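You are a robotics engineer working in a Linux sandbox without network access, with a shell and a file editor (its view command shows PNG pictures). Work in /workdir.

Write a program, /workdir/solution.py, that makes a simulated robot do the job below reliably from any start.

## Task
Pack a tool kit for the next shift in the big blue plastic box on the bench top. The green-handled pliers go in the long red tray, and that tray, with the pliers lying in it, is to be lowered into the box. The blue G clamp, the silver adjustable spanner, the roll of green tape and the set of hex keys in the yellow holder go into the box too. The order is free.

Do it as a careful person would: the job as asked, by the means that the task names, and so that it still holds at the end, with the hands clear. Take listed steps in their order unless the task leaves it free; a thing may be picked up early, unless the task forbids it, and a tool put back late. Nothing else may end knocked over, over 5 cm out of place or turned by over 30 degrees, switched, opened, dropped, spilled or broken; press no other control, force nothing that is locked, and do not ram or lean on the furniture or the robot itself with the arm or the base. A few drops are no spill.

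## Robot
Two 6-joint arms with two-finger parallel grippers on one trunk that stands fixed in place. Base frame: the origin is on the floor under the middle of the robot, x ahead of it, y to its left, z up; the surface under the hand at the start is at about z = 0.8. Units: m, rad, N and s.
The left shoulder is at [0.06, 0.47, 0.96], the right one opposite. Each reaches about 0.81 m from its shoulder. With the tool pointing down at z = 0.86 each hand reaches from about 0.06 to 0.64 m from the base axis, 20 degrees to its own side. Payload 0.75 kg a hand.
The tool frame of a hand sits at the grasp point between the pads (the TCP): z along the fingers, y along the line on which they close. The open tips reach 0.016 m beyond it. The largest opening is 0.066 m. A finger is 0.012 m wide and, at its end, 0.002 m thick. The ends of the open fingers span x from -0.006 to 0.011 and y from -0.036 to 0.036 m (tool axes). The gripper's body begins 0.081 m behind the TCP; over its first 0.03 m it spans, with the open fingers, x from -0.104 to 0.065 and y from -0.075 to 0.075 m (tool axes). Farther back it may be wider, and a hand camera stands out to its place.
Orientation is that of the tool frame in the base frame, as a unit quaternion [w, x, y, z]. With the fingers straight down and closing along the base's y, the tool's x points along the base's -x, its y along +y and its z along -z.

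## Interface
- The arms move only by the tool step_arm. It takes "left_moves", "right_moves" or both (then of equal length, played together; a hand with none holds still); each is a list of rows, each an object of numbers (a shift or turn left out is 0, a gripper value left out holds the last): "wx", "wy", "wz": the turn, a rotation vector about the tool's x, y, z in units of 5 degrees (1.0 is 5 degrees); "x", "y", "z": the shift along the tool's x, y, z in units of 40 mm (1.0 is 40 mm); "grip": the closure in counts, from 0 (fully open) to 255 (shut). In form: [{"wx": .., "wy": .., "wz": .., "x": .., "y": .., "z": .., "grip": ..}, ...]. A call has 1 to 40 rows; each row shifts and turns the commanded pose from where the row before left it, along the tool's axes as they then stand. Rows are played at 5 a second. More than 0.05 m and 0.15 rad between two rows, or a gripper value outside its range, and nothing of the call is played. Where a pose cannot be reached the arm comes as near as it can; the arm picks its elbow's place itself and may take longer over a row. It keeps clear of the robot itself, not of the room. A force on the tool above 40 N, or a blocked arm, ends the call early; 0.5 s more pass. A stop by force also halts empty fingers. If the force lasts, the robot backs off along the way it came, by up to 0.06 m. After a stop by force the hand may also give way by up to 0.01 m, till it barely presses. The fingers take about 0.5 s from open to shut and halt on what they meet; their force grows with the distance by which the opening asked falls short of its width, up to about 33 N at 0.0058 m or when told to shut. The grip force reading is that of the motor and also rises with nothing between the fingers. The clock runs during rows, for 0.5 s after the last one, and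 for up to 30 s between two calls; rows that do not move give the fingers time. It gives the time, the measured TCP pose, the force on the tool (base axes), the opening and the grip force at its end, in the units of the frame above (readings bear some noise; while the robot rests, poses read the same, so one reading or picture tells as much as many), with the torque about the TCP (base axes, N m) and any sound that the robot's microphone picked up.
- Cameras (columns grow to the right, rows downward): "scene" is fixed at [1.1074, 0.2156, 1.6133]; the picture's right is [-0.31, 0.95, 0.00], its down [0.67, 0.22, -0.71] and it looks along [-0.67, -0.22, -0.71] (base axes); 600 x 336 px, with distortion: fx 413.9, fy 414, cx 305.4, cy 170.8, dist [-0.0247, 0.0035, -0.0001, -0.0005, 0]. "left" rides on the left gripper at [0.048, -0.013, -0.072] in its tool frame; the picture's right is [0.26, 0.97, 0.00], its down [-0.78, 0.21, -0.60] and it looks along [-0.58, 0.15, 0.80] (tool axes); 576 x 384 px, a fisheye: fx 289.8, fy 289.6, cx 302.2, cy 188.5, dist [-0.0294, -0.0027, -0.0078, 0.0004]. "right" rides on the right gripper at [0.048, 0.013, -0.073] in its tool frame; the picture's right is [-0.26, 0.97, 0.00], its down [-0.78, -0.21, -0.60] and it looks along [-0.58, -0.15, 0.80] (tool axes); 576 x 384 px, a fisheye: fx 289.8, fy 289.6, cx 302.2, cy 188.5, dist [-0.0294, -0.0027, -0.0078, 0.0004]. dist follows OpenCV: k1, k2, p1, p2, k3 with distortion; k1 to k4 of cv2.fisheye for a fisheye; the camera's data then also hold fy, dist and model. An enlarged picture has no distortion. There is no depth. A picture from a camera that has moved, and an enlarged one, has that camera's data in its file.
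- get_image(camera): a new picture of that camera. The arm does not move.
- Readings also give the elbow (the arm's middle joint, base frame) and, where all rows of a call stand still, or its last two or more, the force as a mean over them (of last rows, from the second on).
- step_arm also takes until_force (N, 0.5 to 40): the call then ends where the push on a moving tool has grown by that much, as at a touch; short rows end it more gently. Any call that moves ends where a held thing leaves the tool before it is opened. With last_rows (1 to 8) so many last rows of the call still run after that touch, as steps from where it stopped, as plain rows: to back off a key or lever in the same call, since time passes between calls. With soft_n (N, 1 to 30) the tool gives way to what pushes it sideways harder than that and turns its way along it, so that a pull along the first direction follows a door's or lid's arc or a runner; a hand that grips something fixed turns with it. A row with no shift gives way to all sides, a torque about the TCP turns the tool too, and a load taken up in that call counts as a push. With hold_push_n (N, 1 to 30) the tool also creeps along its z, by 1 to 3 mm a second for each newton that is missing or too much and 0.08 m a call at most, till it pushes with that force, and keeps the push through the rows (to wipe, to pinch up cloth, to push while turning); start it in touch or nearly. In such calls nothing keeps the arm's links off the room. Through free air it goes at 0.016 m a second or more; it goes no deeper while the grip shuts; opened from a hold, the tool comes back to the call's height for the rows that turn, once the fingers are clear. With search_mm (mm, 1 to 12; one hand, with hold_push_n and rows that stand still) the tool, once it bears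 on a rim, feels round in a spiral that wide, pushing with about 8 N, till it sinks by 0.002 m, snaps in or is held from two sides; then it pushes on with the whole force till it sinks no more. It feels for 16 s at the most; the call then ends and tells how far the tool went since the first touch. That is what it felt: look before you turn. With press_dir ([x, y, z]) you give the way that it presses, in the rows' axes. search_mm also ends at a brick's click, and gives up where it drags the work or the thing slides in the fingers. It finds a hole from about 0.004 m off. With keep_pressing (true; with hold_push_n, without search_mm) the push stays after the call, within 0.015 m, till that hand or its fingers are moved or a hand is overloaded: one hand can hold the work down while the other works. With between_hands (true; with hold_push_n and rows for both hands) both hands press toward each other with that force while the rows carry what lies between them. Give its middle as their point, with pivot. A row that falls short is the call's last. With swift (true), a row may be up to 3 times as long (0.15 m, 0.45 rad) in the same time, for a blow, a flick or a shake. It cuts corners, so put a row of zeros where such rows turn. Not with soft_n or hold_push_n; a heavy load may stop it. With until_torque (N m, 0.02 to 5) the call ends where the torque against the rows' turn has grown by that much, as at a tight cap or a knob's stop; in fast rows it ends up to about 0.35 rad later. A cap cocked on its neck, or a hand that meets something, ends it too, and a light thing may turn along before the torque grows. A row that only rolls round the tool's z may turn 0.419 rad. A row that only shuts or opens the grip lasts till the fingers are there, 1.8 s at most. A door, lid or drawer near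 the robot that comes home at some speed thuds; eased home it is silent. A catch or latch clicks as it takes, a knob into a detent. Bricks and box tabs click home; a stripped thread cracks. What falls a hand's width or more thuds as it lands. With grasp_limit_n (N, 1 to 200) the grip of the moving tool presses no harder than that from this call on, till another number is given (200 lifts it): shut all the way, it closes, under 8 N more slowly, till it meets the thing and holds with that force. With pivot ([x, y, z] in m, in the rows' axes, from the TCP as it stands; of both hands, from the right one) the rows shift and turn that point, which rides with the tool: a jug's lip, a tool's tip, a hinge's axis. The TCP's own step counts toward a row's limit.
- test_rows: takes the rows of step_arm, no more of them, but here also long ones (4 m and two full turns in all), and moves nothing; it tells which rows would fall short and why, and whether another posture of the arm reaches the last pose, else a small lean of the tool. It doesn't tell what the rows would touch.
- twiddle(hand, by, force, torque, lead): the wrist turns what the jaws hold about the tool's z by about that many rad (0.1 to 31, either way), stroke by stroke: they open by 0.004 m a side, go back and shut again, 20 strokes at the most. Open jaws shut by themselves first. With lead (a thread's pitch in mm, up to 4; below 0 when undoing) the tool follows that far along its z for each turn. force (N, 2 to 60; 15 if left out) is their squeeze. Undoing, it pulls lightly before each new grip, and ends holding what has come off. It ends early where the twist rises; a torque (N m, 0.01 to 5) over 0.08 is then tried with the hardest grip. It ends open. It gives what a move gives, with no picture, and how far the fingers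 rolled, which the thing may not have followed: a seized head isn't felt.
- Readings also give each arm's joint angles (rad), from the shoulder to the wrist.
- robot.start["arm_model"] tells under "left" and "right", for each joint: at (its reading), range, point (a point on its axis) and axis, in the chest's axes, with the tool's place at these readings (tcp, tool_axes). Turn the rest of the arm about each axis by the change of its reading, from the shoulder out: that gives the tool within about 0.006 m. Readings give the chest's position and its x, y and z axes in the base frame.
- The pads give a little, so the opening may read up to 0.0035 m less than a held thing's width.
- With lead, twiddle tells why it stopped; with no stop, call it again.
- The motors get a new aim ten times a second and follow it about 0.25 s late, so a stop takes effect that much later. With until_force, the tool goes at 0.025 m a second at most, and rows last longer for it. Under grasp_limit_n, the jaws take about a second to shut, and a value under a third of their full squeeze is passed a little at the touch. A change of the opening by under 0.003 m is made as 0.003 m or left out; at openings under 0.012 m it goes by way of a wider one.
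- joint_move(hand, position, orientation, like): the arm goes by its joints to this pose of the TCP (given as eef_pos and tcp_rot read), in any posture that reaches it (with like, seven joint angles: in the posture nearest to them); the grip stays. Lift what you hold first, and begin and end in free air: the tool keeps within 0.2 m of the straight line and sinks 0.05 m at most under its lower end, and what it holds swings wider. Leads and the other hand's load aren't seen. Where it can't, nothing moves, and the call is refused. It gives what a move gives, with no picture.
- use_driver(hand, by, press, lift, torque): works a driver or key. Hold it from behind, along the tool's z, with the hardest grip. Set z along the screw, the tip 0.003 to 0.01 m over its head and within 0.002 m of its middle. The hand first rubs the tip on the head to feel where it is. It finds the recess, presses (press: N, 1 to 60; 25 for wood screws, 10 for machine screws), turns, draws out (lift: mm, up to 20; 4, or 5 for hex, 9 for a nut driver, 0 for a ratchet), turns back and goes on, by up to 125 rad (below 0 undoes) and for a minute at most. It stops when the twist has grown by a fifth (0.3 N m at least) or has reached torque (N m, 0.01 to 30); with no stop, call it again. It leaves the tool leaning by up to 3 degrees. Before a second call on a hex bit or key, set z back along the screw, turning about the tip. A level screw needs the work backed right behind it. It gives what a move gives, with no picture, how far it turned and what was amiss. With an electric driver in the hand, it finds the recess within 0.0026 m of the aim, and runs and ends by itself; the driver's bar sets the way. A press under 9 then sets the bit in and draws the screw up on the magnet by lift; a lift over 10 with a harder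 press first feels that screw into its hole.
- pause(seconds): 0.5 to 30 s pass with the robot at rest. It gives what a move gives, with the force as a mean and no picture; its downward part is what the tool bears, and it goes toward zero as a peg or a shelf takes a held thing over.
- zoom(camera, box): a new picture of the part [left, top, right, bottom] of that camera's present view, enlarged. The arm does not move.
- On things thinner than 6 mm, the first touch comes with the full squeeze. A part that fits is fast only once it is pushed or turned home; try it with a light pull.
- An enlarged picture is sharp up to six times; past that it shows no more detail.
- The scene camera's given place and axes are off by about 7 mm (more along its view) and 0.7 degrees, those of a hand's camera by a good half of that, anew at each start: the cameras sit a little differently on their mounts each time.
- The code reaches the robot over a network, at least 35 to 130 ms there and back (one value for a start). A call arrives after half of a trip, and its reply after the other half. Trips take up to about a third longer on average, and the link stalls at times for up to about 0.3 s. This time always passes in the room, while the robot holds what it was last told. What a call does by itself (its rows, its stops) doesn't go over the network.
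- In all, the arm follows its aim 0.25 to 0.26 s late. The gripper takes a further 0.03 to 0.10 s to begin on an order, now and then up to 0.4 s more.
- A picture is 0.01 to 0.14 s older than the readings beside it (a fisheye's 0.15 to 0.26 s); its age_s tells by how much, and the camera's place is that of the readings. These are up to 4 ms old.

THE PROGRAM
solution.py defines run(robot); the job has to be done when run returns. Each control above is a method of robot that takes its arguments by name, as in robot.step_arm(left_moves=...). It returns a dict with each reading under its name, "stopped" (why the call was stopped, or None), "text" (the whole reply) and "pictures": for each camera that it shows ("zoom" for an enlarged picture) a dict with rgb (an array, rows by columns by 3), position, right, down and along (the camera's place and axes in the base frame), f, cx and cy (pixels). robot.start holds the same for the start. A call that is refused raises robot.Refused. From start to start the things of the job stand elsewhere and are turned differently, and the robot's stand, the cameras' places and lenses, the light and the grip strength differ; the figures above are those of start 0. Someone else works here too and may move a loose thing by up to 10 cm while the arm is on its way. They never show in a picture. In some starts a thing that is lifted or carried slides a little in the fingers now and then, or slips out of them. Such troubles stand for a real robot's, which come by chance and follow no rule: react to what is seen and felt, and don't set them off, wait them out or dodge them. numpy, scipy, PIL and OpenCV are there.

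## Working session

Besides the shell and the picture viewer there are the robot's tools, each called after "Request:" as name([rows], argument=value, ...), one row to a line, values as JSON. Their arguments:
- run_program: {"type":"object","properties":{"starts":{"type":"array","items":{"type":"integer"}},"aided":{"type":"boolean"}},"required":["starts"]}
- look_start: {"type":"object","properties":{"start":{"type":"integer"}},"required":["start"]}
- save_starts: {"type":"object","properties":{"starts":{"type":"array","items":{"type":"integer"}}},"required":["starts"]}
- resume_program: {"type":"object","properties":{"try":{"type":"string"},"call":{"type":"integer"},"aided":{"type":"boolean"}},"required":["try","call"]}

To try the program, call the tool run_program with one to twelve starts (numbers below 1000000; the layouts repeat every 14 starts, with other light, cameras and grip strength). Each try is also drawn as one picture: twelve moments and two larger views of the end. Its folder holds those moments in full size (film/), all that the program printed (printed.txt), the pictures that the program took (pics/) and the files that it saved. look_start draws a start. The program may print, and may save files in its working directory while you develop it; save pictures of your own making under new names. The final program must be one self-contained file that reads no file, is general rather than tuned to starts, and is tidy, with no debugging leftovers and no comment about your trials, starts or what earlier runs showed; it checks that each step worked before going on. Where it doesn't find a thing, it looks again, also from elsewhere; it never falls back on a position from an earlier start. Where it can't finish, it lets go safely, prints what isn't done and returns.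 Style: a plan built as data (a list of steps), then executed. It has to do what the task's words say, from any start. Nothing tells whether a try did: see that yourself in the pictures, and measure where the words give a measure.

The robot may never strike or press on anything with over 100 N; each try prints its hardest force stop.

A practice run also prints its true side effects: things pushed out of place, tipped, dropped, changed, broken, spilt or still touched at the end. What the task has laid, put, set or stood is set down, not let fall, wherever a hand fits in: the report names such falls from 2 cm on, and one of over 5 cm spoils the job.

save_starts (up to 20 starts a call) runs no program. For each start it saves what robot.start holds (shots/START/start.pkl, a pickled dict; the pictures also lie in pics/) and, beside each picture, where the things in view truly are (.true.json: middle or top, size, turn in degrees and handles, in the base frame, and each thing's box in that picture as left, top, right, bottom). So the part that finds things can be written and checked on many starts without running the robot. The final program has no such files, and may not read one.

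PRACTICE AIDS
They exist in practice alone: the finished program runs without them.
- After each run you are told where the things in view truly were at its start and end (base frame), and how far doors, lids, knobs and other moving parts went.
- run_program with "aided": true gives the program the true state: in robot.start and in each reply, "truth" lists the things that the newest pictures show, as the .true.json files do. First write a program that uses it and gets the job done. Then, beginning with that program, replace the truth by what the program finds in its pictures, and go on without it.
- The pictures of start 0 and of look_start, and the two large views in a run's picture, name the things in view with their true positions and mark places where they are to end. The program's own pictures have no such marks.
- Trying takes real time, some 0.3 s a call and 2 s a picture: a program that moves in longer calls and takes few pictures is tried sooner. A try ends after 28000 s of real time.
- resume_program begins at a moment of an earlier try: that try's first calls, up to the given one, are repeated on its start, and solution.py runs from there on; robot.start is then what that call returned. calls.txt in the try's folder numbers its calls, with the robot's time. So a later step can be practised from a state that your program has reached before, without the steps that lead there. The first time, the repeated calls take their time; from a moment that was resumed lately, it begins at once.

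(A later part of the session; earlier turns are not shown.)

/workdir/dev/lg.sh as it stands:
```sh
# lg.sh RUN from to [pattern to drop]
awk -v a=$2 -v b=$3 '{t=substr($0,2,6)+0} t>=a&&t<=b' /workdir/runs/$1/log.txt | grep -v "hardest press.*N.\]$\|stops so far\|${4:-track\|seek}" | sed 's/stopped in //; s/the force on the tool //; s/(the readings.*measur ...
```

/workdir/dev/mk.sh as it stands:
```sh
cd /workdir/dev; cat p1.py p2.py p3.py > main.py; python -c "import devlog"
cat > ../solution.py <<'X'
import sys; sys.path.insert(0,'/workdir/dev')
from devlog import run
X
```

Request:
run_program(starts=[200,201,202,203,204,205,206,207,208,209,210,211])

```text
start 200: the program ran to its end; ended at 656 s after 442 calls; force stops 0; side effects: none; picture: runs/045_start200/film.png
truly, at the start (base frame, m): pliers middle [0.422, 0.413, 0.808], turned 179.0 degrees; pin tray middle [0.458, 0.309, 0.812], turned 4.0 degrees; parts tote middle [0.505, 0.05, 0.86], turned -90.0 degrees; g clamp middle [0.349, -0.182, 0.813], turned -7.0 degrees; adjustable spanner middle [0.39, -0.395, 0.808], turned 16.0 degrees; insulating tape middle [0.74, -0.279, 0.809], turned -41.0 degrees; hex key set middle [0.684, 0.315, 0.814], turned 28.0 degrees
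truly, at the end (base frame, m): pliers middle [0.482, 0.135, 0.816], turned 0.0 degrees; pin tray middle [0.494, 0.143, 0.816], turned 179.0 degrees; parts tote middle [0.505, 0.05, 0.86], turned -90.0 degrees; g clamp middle [0.446, -0.032, 0.82], turned 0.0 degrees; adjustable spanner middle [0.414, 0.007, 0.812], turned 44.0 degrees; insulating tape middle [0.373, 0.076, 0.813], turned 62.0 degrees; hex key set middle [0.564, 0.05, 0.818], turned -16.0 degrees
The kit is packed.

start 201: the program ran to its end; ended at 642 s after 469 calls; force stops 0; side effects: none; picture: runs/045_start201/film.png
truly, at the start (base frame, m): pliers middle [0.443, 0.501, 0.808], turned -109.0 degrees; pin tray middle [0.377, 0.279, 0.812], turned -10.0 degrees; parts tote middle [0.44, 0.028, 0.86], turned -90.0 degrees; g clamp middle [0.33, -0.222, 0.813], turned 6.0 degrees; adjustable spanner middle [0.372, -0.429, 0.808], turned -20.0 degrees; insulating tape middle [0.637, -0.207, 0.809], turned -144.0 degrees; hex key set middle [0.584, 0.317, 0.814], turned -167.0 degrees
truly, at the end (base frame, m): pliers middle [0.39, 0.107, 0.816], turned 1.0 degrees; pin tray middle [0.398, 0.114, 0.816], turned -180.0 degrees; parts tote middle [0.44, 0.028, 0.86], turned -90.0 degrees; g clamp middle [0.357, -0.052, 0.817], turned 0.0 degrees; adjustable spanner middle [0.362, 0.042, 0.812], turned -1.0 degrees; insulating tape middle [0.513, -0.02, 0.813], turned -148.0 degrees; hex key set middle [0.557, 0.027, 0.818], turned 150.0 degrees
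The kit is packed.

start 202: the program ran to its end; ended at 791 s after 544 calls; force stops 0; side effects: none; picture: runs/045_start202/film.png
truly, at the start (base frame, m): pliers middle [0.458, 0.446, 0.808], turned -95.0 degrees; pin tray middle [0.43, 0.231, 0.812], turned -8.0 degrees; parts tote middle [0.497, 0.0, 0.86], turned -90.0 degrees; g clamp middle [0.4, -0.261, 0.813], turned 27.0 degrees; adjustable spanner middle [0.455, -0.399, 0.808], turned -179.0 degrees; insulating tape middle [0.66, -0.356, 0.809], turned -31.0 degrees; hex key set middle [0.68, 0.307, 0.814], turned -63.0 degrees
truly, at the end (base frame, m): pliers middle [0.563, 0.093, 0.816], turned 180.0 degrees; pin tray middle [0.55, 0.086, 0.816], turned -1.0 degrees; parts tote middle [0.497, 0.0, 0.86], turned -90.0 degrees; g clamp middle [0.414, -0.084, 0.817], turned 0.0 degrees; adjustable spanner middle [0.543, -0.008, 0.812], turned 0.0 degrees; insulating tape middle [0.377, 0.061, 0.813], turned 55.0 degrees; hex key set middle [0.367, -0.025, 0.818], turned -135.0 degrees
Trouble: the clamp slipped out of the fingers.
Trouble: the clamp did not show where expected.
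The kit is packed.

start 203: the program ran to its end; ended at 618 s after 425 calls; force stops 0; side effects: none; picture: runs/045_start203/film.png
truly, at the start (base frame, m): pliers middle [0.338, 0.546, 0.808], turned -38.0 degrees; pin tray middle [0.375, 0.329, 0.812], turned -2.0 degrees; parts tote middle [0.444, 0.05, 0.86], turned -90.0 degrees; g clamp middle [0.315, -0.223, 0.813], turned -159.0 degrees; adjustable spanner middle [0.548, -0.347, 0.808], turned -16.0 degrees; insulating tape middle [0.665, -0.242, 0.809], turned -80.0 degrees; hex key set middle [0.594, 0.37, 0.814], turned -47.0 degrees
truly, at the end (base frame, m): pliers middle [0.562, 0.038, 0.816], turned 105.0 degrees; pin tray middle [0.551, 0.049, 0.816], turned -75.0 degrees; parts tote middle [0.444, 0.05, 0.86], turned -90.0 degrees; g clamp middle [0.312, 0.025, 0.817], turned -89.0 degrees; adjustable spanner middle [0.454, 0.056, 0.812], turned 89.0 degrees; insulating tape middle [0.395, -0.005, 0.813], turned -107.0 degrees; hex key set middle [0.382, 0.122, 0.818], turned 75.0 degrees
The kit is packed.

start 204: the program ran to its end; ended at 662 s after 437 calls; force stops 0; side effects: none; picture: runs/045_start204/film.png
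truly, at the start (base frame, m): pliers middle [0.401, 0.509, 0.808], turned 180.0 degrees; pin tray middle [0.435, 0.329, 0.812], turned -91.0 degrees; parts tote middle [0.45, -0.01, 0.86], turned -99.0 degrees; g clamp middle [0.547, -0.285, 0.813], turned 157.0 degrees; adjustable spanner middle [0.541, -0.437, 0.808], turned 177.0 degrees; insulating tape middle [0.754, -0.375, 0.809], turned -130.0 degrees; hex key set middle [0.65, 0.38, 0.814], turned -34.0 degrees
truly, at the end (base frame, m): pliers middle [0.565, -0.029, 0.816], turned 93.0 degrees; pin tray middle [0.558, -0.019, 0.816], turned 93.0 degrees; parts tote middle [0.45, -0.01, 0.86], turned -99.0 degrees; g clamp middle [0.314, -0.027, 0.817], turned -96.0 degrees; adjustable spanner middle [0.481, -0.034, 0.812], turned -98.0 degrees; insulating tape middle [0.406, 0.009, 0.813], turned -82.0 degrees; hex key set middle [0.404, 0.082, 0.818], turned 22.0 degrees
Trouble: the pliers did not show where expected.
The kit is packed.

start 205: the program ran to its end; ended at 733 s after 545 calls; force stops 0; side effects: none; picture: runs/045_start205/film.png
truly, at the start (base frame, m): pliers middle [0.317, 0.561, 0.808], turned -177.0 degrees; pin tray middle [0.497, 0.328, 0.812], turned -177.0 degrees; parts tote middle [0.358, 0.057, 0.86], turned 178.0 degrees; g clamp middle [0.357, -0.261, 0.813], turned -179.0 degrees; adjustable spanner middle [0.315, -0.371, 0.808], turned 179.0 degrees; insulating tape middle [0.612, -0.1, 0.809], turned -167.0 degrees; hex key set middle [0.526, 0.421, 0.814], turned -27.0 degrees; oil bottle cap middle [0.72, 0.182, 1.003], turned -90.0 degrees
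truly, at the end (base frame, m): pliers middle [0.38, 0.193, 0.816], turned 177.0 degrees; pin tray middle [0.367, 0.186, 0.816], turned 178.0 degrees; parts tote middle [0.359, 0.058, 0.86], turned 178.0 degrees; g clamp middle [0.284, -0.017, 0.817], turned -91.0 degrees; adjustable spanner middle [0.381, -0.016, 0.812], turned -76.0 degrees; insulating tape middle [0.453, 0.006, 0.813], turned 153.0 degrees; hex key set middle [0.421, 0.091, 0.818], turned -32.0 degrees; route card middle [0.625, 0.5, 0.801], turned -90.0 degrees
Trouble: the pliers did not show where expected.
The kit is packed.

start 206: the program ran to its end; ended at 706 s after 486 calls; force stops 0; side effects: none; picture: runs/045_start206/film.png
truly, at the start (base frame, m): pliers middle [0.373, 0.433, 0.808], turned 167.0 degrees; pin tray middle [0.435, 0.293, 0.812], turned -179.0 degrees; parts tote middle [0.49, 0.05, 0.86], turned -90.0 degrees; g clamp middle [0.408, -0.197, 0.813], turned 10.0 degrees; adjustable spanner middle [0.376, -0.387, 0.808], turned -32.0 degrees; insulating tape middle [0.652, -0.157, 0.809], turned 179.0 degrees; hex key set middle [0.689, 0.27, 0.814], turned -3.0 degrees
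truly, at the end (base frame, m): pliers middle [0.423, 0.125, 0.816], turned 0.0 degrees; pin tray middle [0.432, 0.132, 0.816], turned 1.0 degrees; parts tote middle [0.49, 0.05, 0.86], turned -90.0 degrees; g clamp middle [0.411, -0.028, 0.822], turned 0.0 degrees; adjustable spanner middle [0.44, -0.012, 0.812], turned 4.0 degrees; insulating tape middle [0.364, 0.051, 0.813], turned -124.0 degrees; hex key set middle [0.562, 0.039, 0.818], turned -44.0 degrees
The kit is packed.

start 207: the program ran to its end; ended at 662 s after 462 calls; force stops 0; side effects: none; picture: runs/045_start207/film.png
truly, at the start (base frame, m): pliers middle [0.379, 0.43, 0.808], turned 58.0 degrees; pin tray middle [0.383, 0.212, 0.812], turned -169.0 degrees; parts tote middle [0.408, -0.106, 0.86], turned -84.0 degrees; g clamp middle [0.389, -0.356, 0.813], turned 4.0 degrees; adjustable spanner middle [0.42, -0.477, 0.808], turned 0.0 degrees; insulating tape middle [0.718, -0.353, 0.809], turned -175.0 degrees; hex key set middle [0.648, 0.149, 0.814], turned 104.0 degrees
truly, at the end (base frame, m): pliers middle [0.284, -0.128, 0.816], turned 95.0 degrees; pin tray middle [0.275, -0.12, 0.816], turned 95.0 degrees; parts tote middle [0.408, -0.106, 0.86], turned -84.0 degrees; g clamp middle [0.488, -0.169, 0.817], turned 6.0 degrees; adjustable spanner middle [0.465, -0.07, 0.812], turned 52.0 degrees; insulating tape middle [0.361, -0.024, 0.813], turned -114.0 degrees; hex key set middle [0.352, -0.15, 0.818], turned 83.0 degrees
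truly, parts that move: emergency stop slides from 0 (shut) to 8 (open) mm: -0 at the start, -0 to -0 on the way, -0 at the end
The kit is packed.

start 208: the program ran to its end; ended at 626 s after 420 calls; force stops 0; side effects: none; picture: runs/045_start208/film.png
truly, at the start (base frame, m): pliers middle [0.498, 0.403, 0.808], turned 31.0 degrees; pin tray middle [0.447, 0.264, 0.812], turned -166.0 degrees; parts tote middle [0.44, -0.019, 0.86], turned -90.0 degrees; g clamp middle [0.4, -0.309, 0.813], turned 0.0 degrees; adjustable spanner middle [0.405, -0.411, 0.808], turned 6.0 degrees; insulating tape middle [0.66, -0.343, 0.809], turned 71.0 degrees; hex key set middle [0.631, 0.296, 0.814], turned -112.0 degrees
truly, at the end (base frame, m): pliers middle [0.299, -0.038, 0.816], turned 89.0 degrees; pin tray middle [0.292, -0.026, 0.816], turned 90.0 degrees; parts tote middle [0.44, -0.019, 0.86], turned -90.0 degrees; g clamp middle [0.442, -0.099, 0.817], turned -1.0 degrees; adjustable spanner middle [0.364, 0.007, 0.812], turned 75.0 degrees; insulating tape middle [0.438, 0.018, 0.813], turned 170.0 degrees; hex key set middle [0.502, 0.027, 0.818], turned -72.0 degrees
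Trouble: the hex keys slipped out of the fingers.
The kit is packed.

start 209: the program ran to its end; ended at 648 s after 458 calls; force stops 0; side effects: none; picture: runs/045_start209/film.png
truly, at the start (base frame, m): pliers middle [0.521, 0.412, 0.808], turned 128.0 degrees; pin tray middle [0.519, 0.273, 0.812], turned 1.0 degrees; parts tote middle [0.473, 0.001, 0.86], turned 4.0 degrees; g clamp middle [0.481, -0.287, 0.813], turned -173.0 degrees; adjustable spanner middle [0.398, -0.418, 0.808], turned -164.0 degrees; insulating tape middle [0.704, -0.208, 0.809], turned 44.0 degrees; hex key set middle [0.722, 0.328, 0.814], turned -6.0 degrees
truly, at the end (base frame, m): pliers middle [0.477, 0.14, 0.816], turned -174.0 degrees; pin tray middle [0.469, 0.133, 0.816], turned 3.0 degrees; parts tote middle [0.473, 0.001, 0.86], turned 3.0 degrees; g clamp middle [0.389, -0.033, 0.817], turned -89.0 degrees; adjustable spanner middle [0.518, -0.095, 0.812], turned -133.0 degrees; insulating tape middle [0.545, 0.018, 0.813], turned 22.0 degrees; hex key set middle [0.499, 0.063, 0.818], turned 19.0 degrees
Trouble: the clamp did not show where expected.
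The kit is packed.

start 210: the program ran to its end; ended at 596 s after 434 calls; force stops 0; side effects: none; picture: runs/045_start210/film.png
truly, at the start (base frame, m): pliers middle [0.38, 0.388, 0.808], turned 123.0 degrees; pin tray middle [0.538, 0.212, 0.812], turned -174.0 degrees; parts tote middle [0.44, -0.05, 0.86], turned -90.0 degrees; g clamp middle [0.415, -0.331, 0.813], turned 5.0 degrees; adjustable spanner middle [0.464, -0.45, 0.808], turned -170.0 degrees; insulating tape middle [0.66, -0.322, 0.809], turned 139.0 degrees; hex key set middle [0.601, 0.332, 0.814], turned -39.0 degrees
truly, at the end (base frame, m): pliers middle [0.302, -0.048, 0.816], turned 88.0 degrees; pin tray middle [0.295, -0.036, 0.816], turned 90.0 degrees; parts tote middle [0.44, -0.05, 0.86], turned -90.0 degrees; g clamp middle [0.441, -0.12, 0.817], turned 0.0 degrees; adjustable spanner middle [0.441, -0.013, 0.812], turned -150.0 degrees; insulating tape middle [0.566, -0.051, 0.813], turned -178.0 degrees; hex key set middle [0.391, 0.034, 0.818], turned 15.0 degrees
Trouble: the hex keys slipped out of the fingers.
The kit is packed.

start 211: the program ran to its end; ended at 801 s after 586 calls; force stops 0; side effects: none; picture: runs/045_start211/film.png
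truly, at the start (base frame, m): pliers middle [0.316, 0.437, 0.808], turned 178.0 degrees; pin tray middle [0.404, 0.348, 0.812], turned -8.0 degrees; parts tote middle [0.442, 0.067, 0.86], turned -1.0 degrees; g clamp middle [0.447, -0.216, 0.813], turned -6.0 degrees; adjustable spanner middle [0.461, -0.373, 0.808], turned 157.0 degrees; insulating tape middle [0.702, -0.161, 0.809], turned 83.0 degrees; hex key set middle [0.675, 0.278, 0.814], turned 3.0 degrees
truly, at the end (base frame, m): pliers middle [0.463, 0.11, 0.816], turned 118.0 degrees; pin tray middle [0.452, 0.115, 0.816], turned -62.0 degrees; parts tote middle [0.442, 0.067, 0.86], turned -1.0 degrees; g clamp middle [0.408, -0.06, 0.823], turned 0.0 degrees; adjustable spanner middle [0.43, -0.039, 0.812], turned 178.0 degrees; insulating tape middle [0.372, 0.094, 0.813], turned 137.0 degrees; hex key set middle [0.53, 0.18, 0.818], turned 43.0 degrees
Trouble: the clamp slipped out of the fingers.
Trouble: the clamp slipped out of the fingers.
Trouble: the hex keys slipped out of the fingers.
The kit is packed.
```

View /workdir/runs/045_start211/film.png

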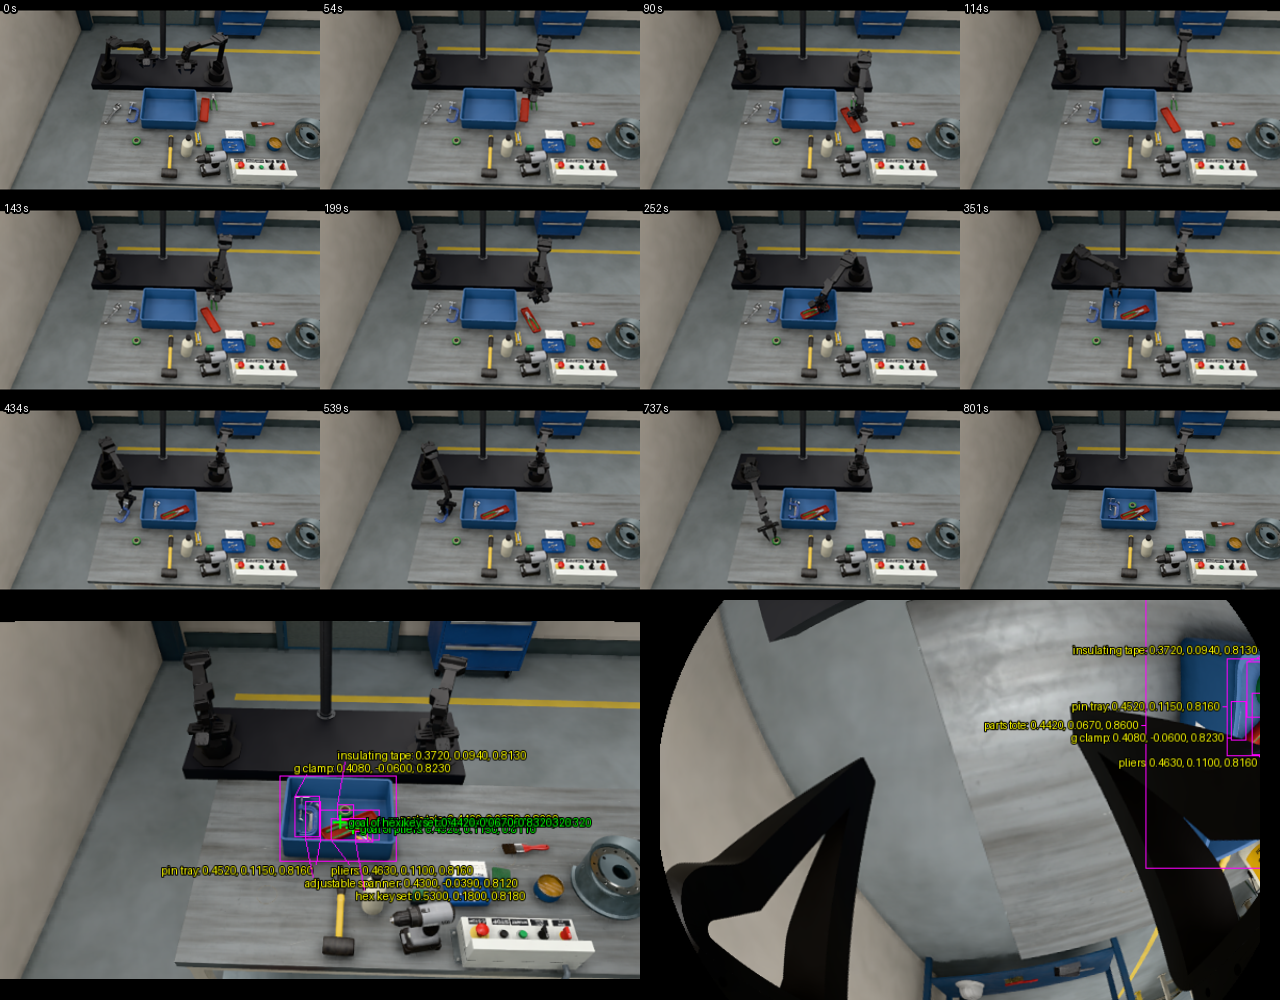

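```bash
cd /workdir; cp solution.py dev/final_045.py; ls runs/045_start211; ls runs/045_start211/pics | wc -l; cat runs/045_start211/printed.txt; head -5 runs/045_start211/calls.txt
```

```text
calls.txt
film
film.png
pics
printed.txt
solution.py
204
Trouble: the clamp slipped out of the fingers.
Trouble: the clamp slipped out of the fingers.
Trouble: the hex keys slipped out of the fingers.
The kit is packed.
1 4.7 s step_arm
2 7.3 s step_arm
3 7.4 s zoom
4 7.5 s zoom
5 7.5 s zoom
```

```bash
cd /workdir/dev; sh mk.sh; df -h /workdir | tail -1
```

```text
/dev/vda        252G   14G   68G  17% /
```

Request:
run_program(starts=[125,126,127,128,129,130,131,132,133,134,135,136], aided=true)

```text
start 125: the program ran to its end; ended at 599 s after 428 calls; force stops 0; side effects: none; picture: runs/046_start125/film.png
truly, at the start (base frame, m): pliers middle [0.522, 0.412, 0.808], turned 128.0 degrees; pin tray middle [0.519, 0.273, 0.812], turned 1.0 degrees; parts tote middle [0.473, 0.001, 0.86], turned 3.0 degrees; g clamp middle [0.481, -0.287, 0.813], turned -173.0 degrees; adjustable spanner middle [0.398, -0.418, 0.808], turned -164.0 degrees; insulating tape middle [0.704, -0.208, 0.809], turned 44.0 degrees; hex key set middle [0.722, 0.328, 0.814], turned -6.0 degrees
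truly, at the end (base frame, m): pliers middle [0.479, 0.14, 0.816], turned -176.0 degrees; pin tray middle [0.467, 0.132, 0.816], turned 3.0 degrees; parts tote middle [0.473, 0.001, 0.86], turned 3.0 degrees; g clamp middle [0.395, -0.089, 0.817], turned -83.0 degrees; adjustable spanner middle [0.548, -0.088, 0.812], turned -119.0 degrees; insulating tape middle [0.525, 0.014, 0.813], turned 48.0 degrees; hex key set middle [0.435, 0.037, 0.818], turned -85.0 degrees
The kit is packed.

start 126: the program ran to its end; ended at 565 s after 402 calls; force stops 0; side effects: none; picture: runs/046_start126/film.png
truly, at the start (base frame, m): pliers middle [0.38, 0.388, 0.808], turned 123.0 degrees; pin tray middle [0.538, 0.212, 0.812], turned -174.0 degrees; parts tote middle [0.44, -0.05, 0.86], turned -90.0 degrees; g clamp middle [0.415, -0.331, 0.813], turned 5.0 degrees; adjustable spanner middle [0.464, -0.45, 0.808], turned -170.0 degrees; insulating tape middle [0.66, -0.322, 0.809], turned 139.0 degrees; hex key set middle [0.601, 0.332, 0.814], turned -39.0 degrees
truly, at the end (base frame, m): pliers middle [0.312, -0.062, 0.816], turned 88.0 degrees; pin tray middle [0.305, -0.051, 0.816], turned 89.0 degrees; parts tote middle [0.44, -0.05, 0.86], turned -90.0 degrees; g clamp middle [0.46, -0.129, 0.817], turned -1.0 degrees; adjustable spanner middle [0.441, -0.025, 0.812], turned -150.0 degrees; insulating tape middle [0.55, -0.052, 0.813], turned 165.0 degrees; hex key set middle [0.403, 0.021, 0.818], turned 15.0 degrees
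truly, parts that move: emergency stop slides from 0 (shut) to 8 (open) mm: -0 at the start, -0 to -0 on the way, -0 at the end
The kit is packed.

start 127: the program ran to its end; ended at 733 s after 533 calls; force stops 0; side effects: none; picture: runs/046_start127/film.png
truly, at the start (base frame, m): pliers middle [0.316, 0.437, 0.808], turned 178.0 degrees; pin tray middle [0.404, 0.348, 0.812], turned -8.0 degrees; parts tote middle [0.442, 0.067, 0.86], turned -1.0 degrees; g clamp middle [0.447, -0.216, 0.813], turned -6.0 degrees; adjustable spanner middle [0.461, -0.373, 0.808], turned 157.0 degrees; insulating tape middle [0.702, -0.161, 0.809], turned 83.0 degrees; hex key set middle [0.675, 0.278, 0.814], turned 3.0 degrees
truly, at the end (base frame, m): pliers middle [0.461, 0.202, 0.816], turned 176.0 degrees; pin tray middle [0.449, 0.193, 0.816], turned -3.0 degrees; parts tote middle [0.442, 0.067, 0.86], turned -1.0 degrees; g clamp middle [0.402, -0.061, 0.822], turned -1.0 degrees; adjustable spanner middle [0.441, -0.016, 0.813], turned 178.0 degrees; insulating tape middle [0.368, 0.118, 0.813], turned 148.0 degrees; hex key set middle [0.501, 0.091, 0.818], turned -31.0 degrees
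Trouble: the tape did not show where expected.
The kit is packed.

start 128: the program ran to its end; ended at 773 s after 539 calls; force stops 0; side effects: none; picture: runs/046_start128/film.png
truly, at the start (base frame, m): pliers middle [0.349, 0.45, 0.808], turned 26.0 degrees; pin tray middle [0.456, 0.314, 0.812], turned 7.0 degrees; parts tote middle [0.48, 0.0, 0.86], turned -90.0 degrees; g clamp middle [0.453, -0.276, 0.813], turned -24.0 degrees; adjustable spanner middle [0.402, -0.443, 0.808], turned -26.0 degrees; insulating tape middle [0.622, -0.382, 0.809], turned -172.0 degrees; hex key set middle [0.664, 0.295, 0.814], turned 106.0 degrees
truly, at the end (base frame, m): pliers middle [0.515, 0.1, 0.816], turned -180.0 degrees; pin tray middle [0.491, 0.091, 0.816], turned -179.0 degrees; parts tote middle [0.48, 0.0, 0.86], turned -90.0 degrees; g clamp middle [0.405, -0.082, 0.82], turned 0.0 degrees; adjustable spanner middle [0.536, -0.06, 0.812], turned -15.0 degrees; insulating tape middle [0.493, 0.01, 0.813], turned -109.0 degrees; hex key set middle [0.37, -0.002, 0.818], turned 45.0 degrees
truly, parts that move: emergency stop slides from 0 (shut) to 8 (open) mm: -0 at the start, -0 to -0 on the way, -0 at the end
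Trouble: the pliers slipped out of the fingers.
Trouble: the tray slipped out of the fingers.
Trouble: the spanner slipped out of the fingers.
The kit is packed.

start 129: the program ran to its end; ended at 510 s after 372 calls; force stops 0; side effects: none; picture: runs/046_start129/film.png
truly, at the start (base frame, m): pliers middle [0.453, 0.511, 0.808], turned -101.0 degrees; pin tray middle [0.419, 0.267, 0.812], turned 175.0 degrees; parts tote middle [0.439, 0.011, 0.86], turned -83.0 degrees; g clamp middle [0.476, -0.253, 0.813], turned 174.0 degrees; adjustable spanner middle [0.482, -0.469, 0.808], turned -8.0 degrees; insulating tape middle [0.684, -0.221, 0.809], turned -117.0 degrees; hex key set middle [0.695, 0.325, 0.814], turned -23.0 degrees
truly, at the end (base frame, m): pliers middle [0.489, 0.111, 0.816], turned -172.0 degrees; pin tray middle [0.478, 0.103, 0.816], turned -172.0 degrees; parts tote middle [0.439, 0.011, 0.86], turned -83.0 degrees; g clamp middle [0.322, 0.01, 0.817], turned -82.0 degrees; adjustable spanner middle [0.488, -0.058, 0.812], turned 172.0 degrees; insulating tape middle [0.423, 0.021, 0.813], turned -60.0 degrees; hex key set middle [0.52, 0.011, 0.818], turned -39.0 degrees
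The kit is packed.

start 130: the program ran to its end; ended at 780 s after 526 calls; force stops 0; side effects: g clamp was dropped, not set down; g clamp was let fall 10 cm into its place; picture: runs/046_start130/film.png
truly, at the start (base frame, m): pliers middle [0.422, 0.413, 0.808], turned 179.0 degrees; pin tray middle [0.458, 0.309, 0.812], turned 4.0 degrees; parts tote middle [0.505, 0.05, 0.86], turned -90.0 degrees; g clamp middle [0.349, -0.182, 0.813], turned -7.0 degrees; adjustable spanner middle [0.39, -0.395, 0.808], turned 16.0 degrees; insulating tape middle [0.74, -0.279, 0.809], turned -41.0 degrees; hex key set middle [0.684, 0.315, 0.814], turned 28.0 degrees
truly, at the end (base frame, m): pliers middle [0.472, 0.132, 0.816], turned -1.0 degrees; pin tray middle [0.483, 0.14, 0.816], turned 179.0 degrees; parts tote middle [0.503, 0.049, 0.86], turned -90.0 degrees; g clamp middle [0.433, -0.039, 0.821], turned -4.0 degrees; adjustable spanner middle [0.422, -0.006, 0.812], turned -1.0 degrees; insulating tape middle [0.422, 0.063, 0.813], turned 47.0 degrees; hex key set middle [0.538, 0.037, 0.818], turned -46.0 degrees
Trouble: the spanner did not show where expected.
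Trouble: the clamp slipped out of the fingers.
Trouble: the fingers missed the clamp.
The kit is packed.

start 131: the program ran to its end; ended at 748 s after 518 calls; force stops 0; side effects: none; picture: runs/046_start131/film.png
truly, at the start (base frame, m): pliers middle [0.443, 0.501, 0.808], turned -109.0 degrees; pin tray middle [0.377, 0.279, 0.812], turned -10.0 degrees; parts tote middle [0.44, 0.028, 0.86], turned -90.0 degrees; g clamp middle [0.33, -0.222, 0.813], turned 6.0 degrees; adjustable spanner middle [0.372, -0.429, 0.808], turned -20.0 degrees; insulating tape middle [0.637, -0.207, 0.809], turned -144.0 degrees; hex key set middle [0.584, 0.317, 0.814], turned -167.0 degrees
truly, at the end (base frame, m): pliers middle [0.511, 0.109, 0.816], turned -180.0 degrees; pin tray middle [0.503, 0.102, 0.816], turned -179.0 degrees; parts tote middle [0.44, 0.028, 0.86], turned -90.0 degrees; g clamp middle [0.369, -0.051, 0.817], turned 0.0 degrees; adjustable spanner middle [0.492, 0.033, 0.812], turned -179.0 degrees; insulating tape middle [0.319, 0.029, 0.813], turned -65.0 degrees; hex key set middle [0.323, 0.089, 0.818], turned -1.0 degrees
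truly, parts that move: emergency stop slides from 0 (shut) to 8 (open) mm: -0 at the start, -0 to -0 on the way, -0 at the end
Trouble: the pliers did not show where expected.
The kit is packed.

start 132: the program ran to its end; ended at 724 s after 479 calls; force stops 0; side effects: none; picture: runs/046_start132/film.png
truly, at the start (base frame, m): pliers middle [0.458, 0.446, 0.808], turned -95.0 degrees; pin tray middle [0.43, 0.231, 0.812], turned -8.0 degrees; parts tote middle [0.497, 0.0, 0.86], turned -90.0 degrees; g clamp middle [0.4, -0.261, 0.813], turned 27.0 degrees; adjustable spanner middle [0.455, -0.399, 0.808], turned -179.0 degrees; insulating tape middle [0.66, -0.356, 0.809], turned -31.0 degrees; hex key set middle [0.68, 0.307, 0.814], turned -63.0 degrees
truly, at the end (base frame, m): pliers middle [0.574, 0.092, 0.816], turned 180.0 degrees; pin tray middle [0.561, 0.085, 0.816], turned -1.0 degrees; parts tote middle [0.497, 0.0, 0.86], turned -90.0 degrees; g clamp middle [0.419, -0.083, 0.817], turned 0.0 degrees; adjustable spanner middle [0.522, 0.003, 0.812], turned 0.0 degrees; insulating tape middle [0.375, 0.083, 0.813], turned 40.0 degrees; hex key set middle [0.364, -0.002, 0.818], turned -133.0 degrees
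Trouble: the spanner slipped out of the fingers.
Trouble: the hex keys slipped out of the fingers.
The kit is packed.

start 133: the program ran to its end; ended at 576 s after 398 calls; force stops 0; side effects: none; picture: runs/046_start133/film.png
truly, at the start (base frame, m): pliers middle [0.338, 0.546, 0.808], turned -38.0 degrees; pin tray middle [0.375, 0.329, 0.812], turned -2.0 degrees; parts tote middle [0.444, 0.05, 0.86], turned -90.0 degrees; g clamp middle [0.315, -0.223, 0.813], turned -159.0 degrees; adjustable spanner middle [0.548, -0.347, 0.808], turned -16.0 degrees; insulating tape middle [0.665, -0.242, 0.809], turned -81.0 degrees; hex key set middle [0.594, 0.37, 0.814], turned -47.0 degrees
truly, at the end (base frame, m): pliers middle [0.444, 0.134, 0.816], turned 0.0 degrees; pin tray middle [0.457, 0.142, 0.816], turned 179.0 degrees; parts tote middle [0.444, 0.05, 0.86], turned -90.0 degrees; g clamp middle [0.311, 0.026, 0.817], turned -89.0 degrees; adjustable spanner middle [0.482, -0.011, 0.812], turned 0.0 degrees; insulating tape middle [0.41, 0.052, 0.813], turned -56.0 degrees; hex key set middle [0.513, 0.06, 0.818], turned 15.0 degrees
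truly, parts that move: emergency stop slides from 0 (shut) to 8 (open) mm: -0 at the start, -0 to -0 on the way, -0 at the end
The kit is packed.

start 134: the program ran to its end; ended at 559 s after 392 calls; force stops 0; side effects: none; picture: runs/046_start134/film.png
truly, at the start (base frame, m): pliers middle [0.401, 0.509, 0.808], turned 180.0 degrees; pin tray middle [0.435, 0.329, 0.812], turned -91.0 degrees; parts tote middle [0.45, -0.01, 0.86], turned -99.0 degrees; g clamp middle [0.547, -0.285, 0.813], turned 157.0 degrees; adjustable spanner middle [0.541, -0.437, 0.808], turned 177.0 degrees; insulating tape middle [0.754, -0.375, 0.809], turned -130.0 degrees; hex key set middle [0.65, 0.38, 0.814], turned -34.0 degrees
truly, at the end (base frame, m): pliers middle [0.48, 0.095, 0.816], turned 171.0 degrees; pin tray middle [0.468, 0.089, 0.816], turned -8.0 degrees; parts tote middle [0.45, -0.01, 0.86], turned -99.0 degrees; g clamp middle [0.312, -0.013, 0.817], turned -102.0 degrees; adjustable spanner middle [0.55, -0.05, 0.812], turned -130.0 degrees; insulating tape middle [0.477, 0.008, 0.813], turned -76.0 degrees; hex key set middle [0.404, -0.002, 0.818], turned -99.0 degrees
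truly, parts that move: line stop button slides from 0 (shut) to 6 (open) mm: -0 at the start, -0 to -0 on the way, -0 at the end; emergency stop slides from 0 (shut) to 8 (open) mm: -0 at the start, -0 to -0 on the way, -0 at the end
The kit is packed.

start 135: the program ran to its end; ended at 671 s after 467 calls; force stops 0; side effects: none; picture: runs/046_start135/film.png
truly, at the start (base frame, m): pliers middle [0.317, 0.561, 0.808], turned -177.0 degrees; pin tray middle [0.497, 0.328, 0.812], turned -177.0 degrees; parts tote middle [0.358, 0.057, 0.86], turned 178.0 degrees; g clamp middle [0.357, -0.261, 0.813], turned -179.0 degrees; adjustable spanner middle [0.315, -0.371, 0.808], turned 179.0 degrees; insulating tape middle [0.612, -0.1, 0.809], turned -167.0 degrees; hex key set middle [0.526, 0.421, 0.814], turned -27.0 degrees; oil bottle cap middle [0.72, 0.182, 1.003], turned -90.0 degrees
truly, at the end (base frame, m): pliers middle [0.374, 0.182, 0.816], turned 177.0 degrees; pin tray middle [0.363, 0.175, 0.816], turned 178.0 degrees; parts tote middle [0.358, 0.057, 0.86], turned 178.0 degrees; g clamp middle [0.281, -0.013, 0.817], turned -93.0 degrees; adjustable spanner middle [0.38, -0.016, 0.812], turned -76.0 degrees; insulating tape middle [0.442, 0.019, 0.813], turned 172.0 degrees; hex key set middle [0.429, 0.09, 0.818], turned -3.0 degrees; route card middle [0.625, 0.5, 0.801], turned -90.0 degrees
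The kit is packed.

start 136: the program ran to its end; ended at 707 s after 489 calls; force stops 0; side effects: none; picture: runs/046_start136/film.png
truly, at the start (base frame, m): pliers middle [0.373, 0.433, 0.808], turned 167.0 degrees; pin tray middle [0.435, 0.293, 0.812], turned -179.0 degrees; parts tote middle [0.49, 0.05, 0.86], turned -90.0 degrees; g clamp middle [0.408, -0.197, 0.813], turned 10.0 degrees; adjustable spanner middle [0.376, -0.387, 0.808], turned -32.0 degrees; insulating tape middle [0.652, -0.157, 0.809], turned 179.0 degrees; hex key set middle [0.689, 0.27, 0.814], turned -3.0 degrees
truly, at the end (base frame, m): pliers middle [0.418, 0.127, 0.816], turned 0.0 degrees; pin tray middle [0.431, 0.134, 0.816], turned 0.0 degrees; parts tote middle [0.49, 0.05, 0.86], turned -90.0 degrees; g clamp middle [0.411, -0.029, 0.822], turned 2.0 degrees; adjustable spanner middle [0.429, -0.01, 0.812], turned 0.0 degrees; insulating tape middle [0.378, 0.065, 0.813], turned -111.0 degrees; hex key set middle [0.551, 0.038, 0.818], turned -60.0 degrees
The kit is packed.
```

```bash
cd /workdir/dev; grep -n "PICK\|TROUBLE\|LAY\|CHOSE\|ASIDE" ../runs/046_start130/log.txt | cut -c1-130 | sed -n '/clamp/,$p' | head -24; T=$(grep "TROUBLE the clamp slipped" ../runs/046_start130/log.txt | cut -c2-7); python - <<E
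import os
t=float("$T"); os.system(f"sh lg.sh 046_start130 {t-17} {t+90} 'seek\|track [^c]' | grep -v ' r[45] F.*b-\\\\?[01]\\\\.' | cut -c1-160")
E
```

```text
341:[ 343.2] ASIDE clamp (372.2 -253.5 799.9 | -0.3 0.1 yaw -22.3)
342:[ 343.2] PICK clamp right cost 3.64 hand (-36.0 3.0 18.9 | 0.0 -28.0 yaw 90.0) armerr [1.8 1.1 0.2] [-0.7  0.6 -0.5]
408:[ 416.3] CHOSE clamp 25 (-84.0 84.0 5.0 | 0.0 0.0 yaw -90.0) L 549
409:[ 416.3] PICK clamp right cost 1.72 hand (10.2 37.3 20.5 | 7.1 -32.1 yaw 2.3) armerr [ 1.5  0.5 -0.1] [-3.5  4.5 -0.1]
451:[ 463.2] LAY
452:[ 463.2] CHOSE clamp 1 (-84.0 84.0 5.0 | 0.0 0.0 yaw -90.0) L 551
454:[ 466.9] TROUBLE the clamp slipped out of the fingers
466:[ 472.5] CHOSE clamp 2 (-84.0 84.0 5.0 | 0.0 0.0 yaw -90.0) L 571
467:[ 472.5] PICK clamp left cost 23.42 hand (-34.3 -3.1 20.7 | -7.4 -28.1 yaw -92.0) armerr [ 2.8 -1.8  1.2] [1.5 2.3 0.5]
503:[ 515.5] TROUBLE the fingers missed the clamp
515:[ 524.0] CHOSE clamp 0 (-84.0 84.0 5.0 | 0.0 0.0 yaw -90.0) L 549
516:[ 524.0] PICK clamp left cost 24.69 hand (-34.3 -1.0 20.1 | -6.8 -38.1 yaw -92.8) armerr [ 1.7 -2.4  1.7] [ 2.4  2.8 -2.7]
552:[ 565.0] LAY
553:[ 565.0] CHOSE clamp 1 (-84.0 72.0 5.0 | 0.0 0.0 yaw -90.0) L 545
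584:[ 602.9] CHOSE hex keys 1 (0.0 -24.0 5.0 | 0.0 0.0 yaw -135.0) L 557
585:[ 602.9] PICK hex keys left cost 3.68 hand (-3.8 1.7 22.6 | -7.1 -32.1 yaw -2.3) armerr [ 2.  -1.7  2. ] [ 0.1  4.6 -3.7]
619:[ 645.5] LAY
620:[ 645.5] CHOSE hex keys 1 (-12.0 -36.0 5.0 | 0.0 0.0 yaw -135.0) L 565
661:[ 692.9] CHOSE tape 9 (12.0 106.7 7.8 | -6.1 3.5 yaw 30.0) L 578
662:[ 692.9] PICK tape right cost 5.13 hand (-17.1 -19.8 20.7 | 6.8 -38.1 yaw -27.2) armerr [1.8 0.2 0.3] [-1.3  2.1 -0.3]
696:[ 739.0] LAY
697:[ 739.0] CHOSE tape 1 (11.0 82.3 7.8 | -6.1 3.5 yaw 0.0) L 555
[ 450.4]    #306 r2 F [-2 -2  3] w 31.8 grip 133 gf 0.0
[ 451.7]    #307 r3 F [-8 -8  5] w 31.8 -> (403.7 -220.1 818.8 | 4.3 -32.3 yaw -19.5) miss [-0.3  1.1  0.5] 0.4 L360 b-1.2/-14.7
[ 452.9]    #308 r3 F [-1  2 10] w 31.8 -> (403.7 -220.1 815.8 | 4.3 -32.3 yaw -19.5) miss [1.3 1.3 2.3] 0.6 L359 b-3.6/-17.1
[ 452.9]   FLOOR dz 0.2 b -3.6
[ 454.1]    #309 r3 F [  5   6 -10] w 31.8 -> (403.7 -220.1 819.3 | 4.3 -32.3 yaw -19.5) miss [-0.2 -1.3  0.8] 0.4 L359 b13.9/0.4
[ 455.6]    #310 r2 F [ 4  4 -4] w 21.6 grip 255 gf 21.2
[ 457.8]    #311 r8 F [  1   1 -16] w 21.4 -> (403.0 -221.7 860.4 | 4.0 -32.5 yaw -19.9) miss [-1.3 -0.4 -4.5] 0.6 L364 b19.4/5.9 D71
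[ 458.9]   v61 held 0.92/0.60 in hand (-19.0 -40.1 -9.6 | -5.9 30.5 yaw 1.6) world (379.0 -254.8 835.6 | -2.6 -1.8 yaw -19.6)
[ 462.0]    #314 r11 F [  2   1 -15] w 21.4 -> (402.2 -221.7 978.1 | 4.1 -32.2 yaw -20.4) miss [0.5 0.9 0.9] 0.6 L404 b19.5/6.0 D71
[ 463.2]   v62 held 0.91/0.60 in hand (-19.0 -40.1 -9.6 | -5.9 30.4 yaw 1.5) world (380.1 -254.1 958.5 | -2.0 -2.0 yaw -19.2)
[ 463.2] LAY
[ 463.2] CHOSE clamp 1 (-84.0 84.0 5.0 | 0.0 0.0 yaw -90.0) L 551
[ 466.9]    TEXT ['row 11: the held thing left the tool; the commanded pose is now the measured one']
[ 466.9] TROUBLE the clamp slipped out of the fingers
[ 468.3]    #318 r2 F [-2 -2 -1] w 65.8 grip 0 gf 0.1
[ 468.3] FIND clamp cpu 67
[ 471.3]    #319 r12 F [-14 -14  -6] w 65.8 -> (376.9 -106.8 993.0 | 0.0 0.0 yaw 48.9) miss [ 1.2 -0.6  1.2] 0.4 L534 b-0.1/-12.5
[ 472.5]   v63 right track clamp 0.31/0.43 FAIL (416.4 -61.6 805.8 | 0.0 0.0 yaw -2.4) err [  9.4 -69.6   9.8] yaw 4.6
[ 472.5]   v63 adopt clamp (409.1 14.5 806.2 | 0.1 -0.2 yaw -5.5) err [ 2.1  6.5 10.2] yaw 1.5
[ 472.5] CHOSE clamp 2 (-84.0 84.0 5.0 | 0.0 0.0 yaw -90.0) L 571
[ 472.5] PICK clamp left cost 23.42 hand (-34.3 -3.1 20.7 | -7.4 -28.1 yaw -92.0) armerr [ 2.8 -1.8  1.2] [1.5 2.3 0.5]
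[ 477.7]    #322 l2 F [-3  1 -3] w 49.8 grip 62 gf 0.1
[ 481.2]    #323 r14 F [11  5  4] w 65.8 -> (279.9 -399.9 1070.0 | 0.0 0.0 yaw 0.0) miss [-4.  -0.9 -0.9] 0.8 L384 b14.3/-1.8
[ 485.7]    #324 l19 F [-15  16  -4] w 49.8 -> (374.6 14.3 978.0 | -7.1 -28.0 yaw -97.5) miss [ 0.9  0.8 -7.1] 1.1 L541 b0.5/-11.7
[ 485.7]   v64 scene track clamp 0.86/0.49 ok (406.9 12.3 806.8 | 0.1 -0.3 yaw -5.2) err [-0.1  4.3 10.8] yaw 1.8
[ 487.4]   v65 left track clamp 0.92/0.56 ok (407.0 11.9 807.2 | 0.1 -0.5 yaw -5.8) err [-0.   3.9 11.2] yaw 1.2
[ 489.4]    #328 l4 F [-15  17  -5] w 49.8 -> (372.6 12.1 978.0 | -6.8 -28.0 yaw -98.1) miss [-0.3 -0.3  0.6] 0.3 L553 b0.2/-11.9
[ 490.8]    #329 l4 F [ 3 -3  6] w 49.8 -> (372.4 11.9 960.3 | -6.7 -28.1 yaw -98.3) miss [-0.5  0.1 -0.6] 0.2 L547 b0.1/-12.0
[ 492.3]    #330 l4 F [ 6 -6  5] w 49.8 -> (372.5 12.0 942.0 | -6.7 -28.1 yaw -98.2) miss [-1.   0.8 -3.9] 0.2 L539 b1.3/-10.8
[ 493.7]    #331 l4 F [0 1 4] w 49.8 -> (372.5 12.1 923.7 | -6.7 -28.1 yaw -98.2) miss [ 1.  -1.3  1.8] 0.3 L537 b0.9/-11.2
[ 495.4]    #332 l5 F [ 1 -3  6] w 49.8 -> (372.6 12.1 905.5 | -6.8 -28.1 yaw -98.2) miss [-0.9 -0.4 -0.5] 0.5 L531 b0.5/-11.6
[ 496.8]    #333 l4 F [ 2 -4  5] w 49.8 -> (372.6 12.1 887.2 | -6.8 -28.1 yaw -98.1) miss [-0.9  0.3 -0.9] 0.3 L526 b0.5/-11.6
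[ 498.2]    #334 l4 F [1 0 6] w 49.8 -> (372.6 12.1 868.9 | -6.8 -28.0 yaw -98.1) miss [ 1.3  0.3 -1.2] 0.4 L524 b0.7/-11.4
[ 499.4]   v66 left track clamp 0.95/0.46 ok (406.7 12.2 807.4 | 0.1 -0.8 yaw -4.9) err [-0.3  4.2 11.4] yaw 2.1
[ 501.2]    #337 l3 F [ 16 -15  -4] w 49.8 -> (371.9 9.0 858.9 | -6.5 -28.0 yaw -97.7) miss [0.5 0.9 2. ] 0.3 L511 b12.5/0.3
[ 502.5]    #338 l3 F [-13  14   1] w 49.8 -> (371.9 9.0 858.9 | -6.5 -28.0 yaw -97.7) miss [ 0.6 -0.5 -2.5] 0.2 L512 b0.8/-11.4
[ 503.7]    #339 l3 F [ 14 -14  -4] w 49.8 -> (371.9 9.0 858.9 | -6.5 -28.0 yaw -97.7) miss [-2.  -0.8 -0.6] 0.2 L512 b11.6/-0.6
[ 505.1]    #340 l4 F [ 5 -4  6] w 49.8 -> (371.4 8.8 845.1 | -6.6 -27.9 yaw -97.7) miss [0.6 0.3 2.6] 0.6 L509 b-0.1/-12.3
[ 506.6]    #341 l4 F [-9 14 15] w 49.8 -> (371.9 9.0 831.9 | -6.5 -28.0 yaw -97.7) miss [ 0.3 -0.6 10.5] 0.7 L509 b-12.0/-24.2
[ 507.8]    #342 l3 F [ 5 -6 -6] w 49.8 -> (372.3 8.4 845.4 | -6.5 -28.7 yaw -97.6) miss [ 0.3  0.2 -1.5] 0.7 L509 b10.7/-1.5
[ 509.1]    #343 l2 F [ 3 -3 -7] w 31.8 grip 133 gf 0.1
[ 510.5]    #344 l4 F [-5 10 15] w 31.8 -> (371.7 8.4 828.7 | -6.5 -28.0 yaw -97.7) miss [ 2.2 -1.5 14.4] 1.2 L509 b-12.1/-24.3
[ 510.5]   FLOOR dz -16.4 b -12.1
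[ 511.8]    #345 l3 F [-8  9  0] w 31.8 -> (371.7 8.4 827.7 | -6.5 -28.0 yaw -97.7) miss [ 2.6 -0.3  0.2] 0.6 L511 b3.0/-9.2
[ 513.0]    #346 l3 F [ 6 -7 -4] w 31.8 -> (371.7 8.4 827.7 | -6.5 -28.0 yaw -97.7) miss [0.1 0.6 0.2] 0.3 L511 b8.5/-3.7
[ 514.2]    #347 l2 F [ 8 -8 -2] w 0.0 grip 255 gf 16.1
[ 515.5]    #348 l2 F [ 9 -8 -2] w 50.5 grip 62 gf 0.1
[ 515.5] TROUBLE the fingers missed the clamp
[ 518.7]    #349 l13 F [ 2 -2 -8] w 50.5 -> (371.4 9.2 978.0 | -6.8 -27.9 yaw -97.7) miss [-1.1 -0.1 -4.1] 0.2 L549 b12.2/0.0
[ 520.0]    #350 l2 F [ 3 -5 -5] w 65.9 grip 0 gf 0.1
[ 520.0] FIND clamp cpu 73
[ 522.8]    #351 l11 F [-13  19  -9] w 65.9 -> (361.8 68.0 993.0 | 0.0 0.0 yaw -53.1) miss [0.6 0.1 2.4] 0.3 L561 b0.5/-11.7
[ 524.0]   v67 left track clamp 0.88/0.72 ok (407.4 10.8 807.8 | 0.1 -1.0 yaw -7.1) err [ 0.4  3.8 11.8] yaw -0.1
[ 524.0] CHOSE clamp 0 (-84.0 84.0 5.0 | 0.0 0.0 yaw -90.0) L 549
[ 524.0] PICK clamp left cost 24.69 hand (-34.3 -1.0 20.1 | -6.8 -38.1 yaw -92.8) armerr [ 1.7 -2.4  1.7] [ 2.4  2.8 -2.7]
[ 528.1]    #354 l2 F [ 5 -7  7] w 50.0 grip 62 gf 0.0
[ 531.2]    #355 l12 F [-14  13  -3] w 50.0 -> (373.0 14.6 978.0 | -5.7 -37.9 yaw -100.3) miss [-1.7 -0.6 -3.6] 0.8 L521 b0.9/-11.3
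[ 531.2]   v68 scene track clamp 0.80/0.47 ok (406.4 10.8 808.0 | 0.2 -1.0 yaw -7.0) err [-0.6  3.8 12. ] yaw -0.0
[ 532.8]   v69 left track clamp 0.92/0.49 ok (407.1 10.6 808.1 | 0.2 -1.1 yaw -6.7) err [ 0.1  3.6 12.1] yaw 0.3
[ 534.5]    #359 l3 F [ 1  0 -7] w 50.0 -> (372.8 14.1 978.0 | -5.7 -37.9 yaw -99.9) miss [-0.4  2.3 -0.3] 0.2 L522 b11.5/-0.7
[ 535.9]    #360 l4 F [ 3 -2  6] w 50.0 -> (372.5 15.6 959.5 | -5.6 -37.8 yaw -99.8) miss [-0.2  0.5 -1.4] 0.2 L517 b0.3/-11.9
[ 537.4]    #361 l4 F [ 4 -2  7] w 50.0 -> (372.6 15.1 941.4 | -5.6 -37.8 yaw -99.8) miss [ 1.3 -1.1  2.3] 0.1 L514 b0.5/-11.8
[ 539.0]    #362 l5 F [ 4 -2  6] w 50.0 -> (372.7 14.6 923.2 | -5.6 -37.9 yaw -99.8) miss [-0.  -0.9  0.4] 0.1 L508 b0.4/-11.9
[ 540.5]    #363 l4 F [ 2 -2  5] w 50.0 -> (372.8 14.3 905.0 | -5.6 -37.9 yaw -99.9) miss [0.3 0.2 0.2] 0.2 L504 b0.8/-11.5
[ 541.9]    #364 l4 F [ 3 -2  6] w 50.0 -> (372.8 14.1 886.8 | -5.6 -37.9 yaw -99.9) miss [-0.8  0.4 -0.8] 0.3 L499 b0.3/-12.0
[ 543.4]    #365 l4 F [ 0 -2  5] w 50.0 -> (372.8 14.1 868.7 | -5.7 -37.9 yaw -99.9) miss [-2.1  0.2 -1. ] 0.6 L498 b0.6/-11.6
[ 544.5]   v70 left track clamp 0.96/0.55 ok (406.9 13.3 808.2 | 0.2 -1.2 yaw -4.8) err [-0.1  6.3 12.2] yaw 2.2
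[ 546.4]    #368 l3 F [ 16 -13  -4] w 50.0 -> (372.4 14.0 858.6 | -5.5 -37.8 yaw -98.9) miss [ 2.4  0.4 -0.5] 0.6 L487 b12.0/-0.3
[ 547.6]    #369 l3 F [ 3 -3 -7] w 50.0 -> (372.4 14.0 858.6 | -5.5 -37.8 yaw -98.9) miss [0.4 0.5 0.4] 0.4 L487 b12.0/-0.3
[ 549.1]    #370 l4 F [5 0 9] w 50.0 -> (372.5 14.1 845.4 | -5.5 -38.0 yaw -99.1) miss [ 0.3 -0.2  2.6] 0.4 L485 b-2.4/-14.7
[ 550.5]    #371 l4 F [4 0 6] w 50.0 -> (372.4 14.0 831.6 | -5.5 -37.8 yaw -98.9) miss [ 0.9  1.6 -1. ] 0.5 L484 b0.1/-12.2
[ 551.8]    #372 l2 F [ 5 -1  5] w 32.1 grip 133 gf 0.1
[ 553.0]    #373 l3 F [-3  7  7] w 31.9 -> (372.1 13.2 827.2 | -5.5 -37.8 yaw -98.9) miss [1.3 1.7 1.3] 0.1 L484 b-2.4/-14.7
[ 554.2]    #374 l3 F [ 4  2 11] w 31.4 -> (372.1 13.2 824.2 | -5.5 -37.8 yaw -98.9) miss [1.6 0.8 4. ] 0.5 L484 b-4.6/-16.9
[ 554.2]   FLOOR dz -1.6 b -4.6
[ 555.5]    #375 l3 F [-6  7  1] w 32.1 -> (372.1 13.2 827.6 | -5.5 -37.8 yaw -98.9) miss [ 1.4  0.8 -0.7] 0.4 L485 b2.4/-9.9
[ 556.8]    #376 l2 F [-12  13  -1] w 21.6 grip 255 gf 21.3<stdin>:2: SyntaxWarning: invalid escape sequence '\|'
```

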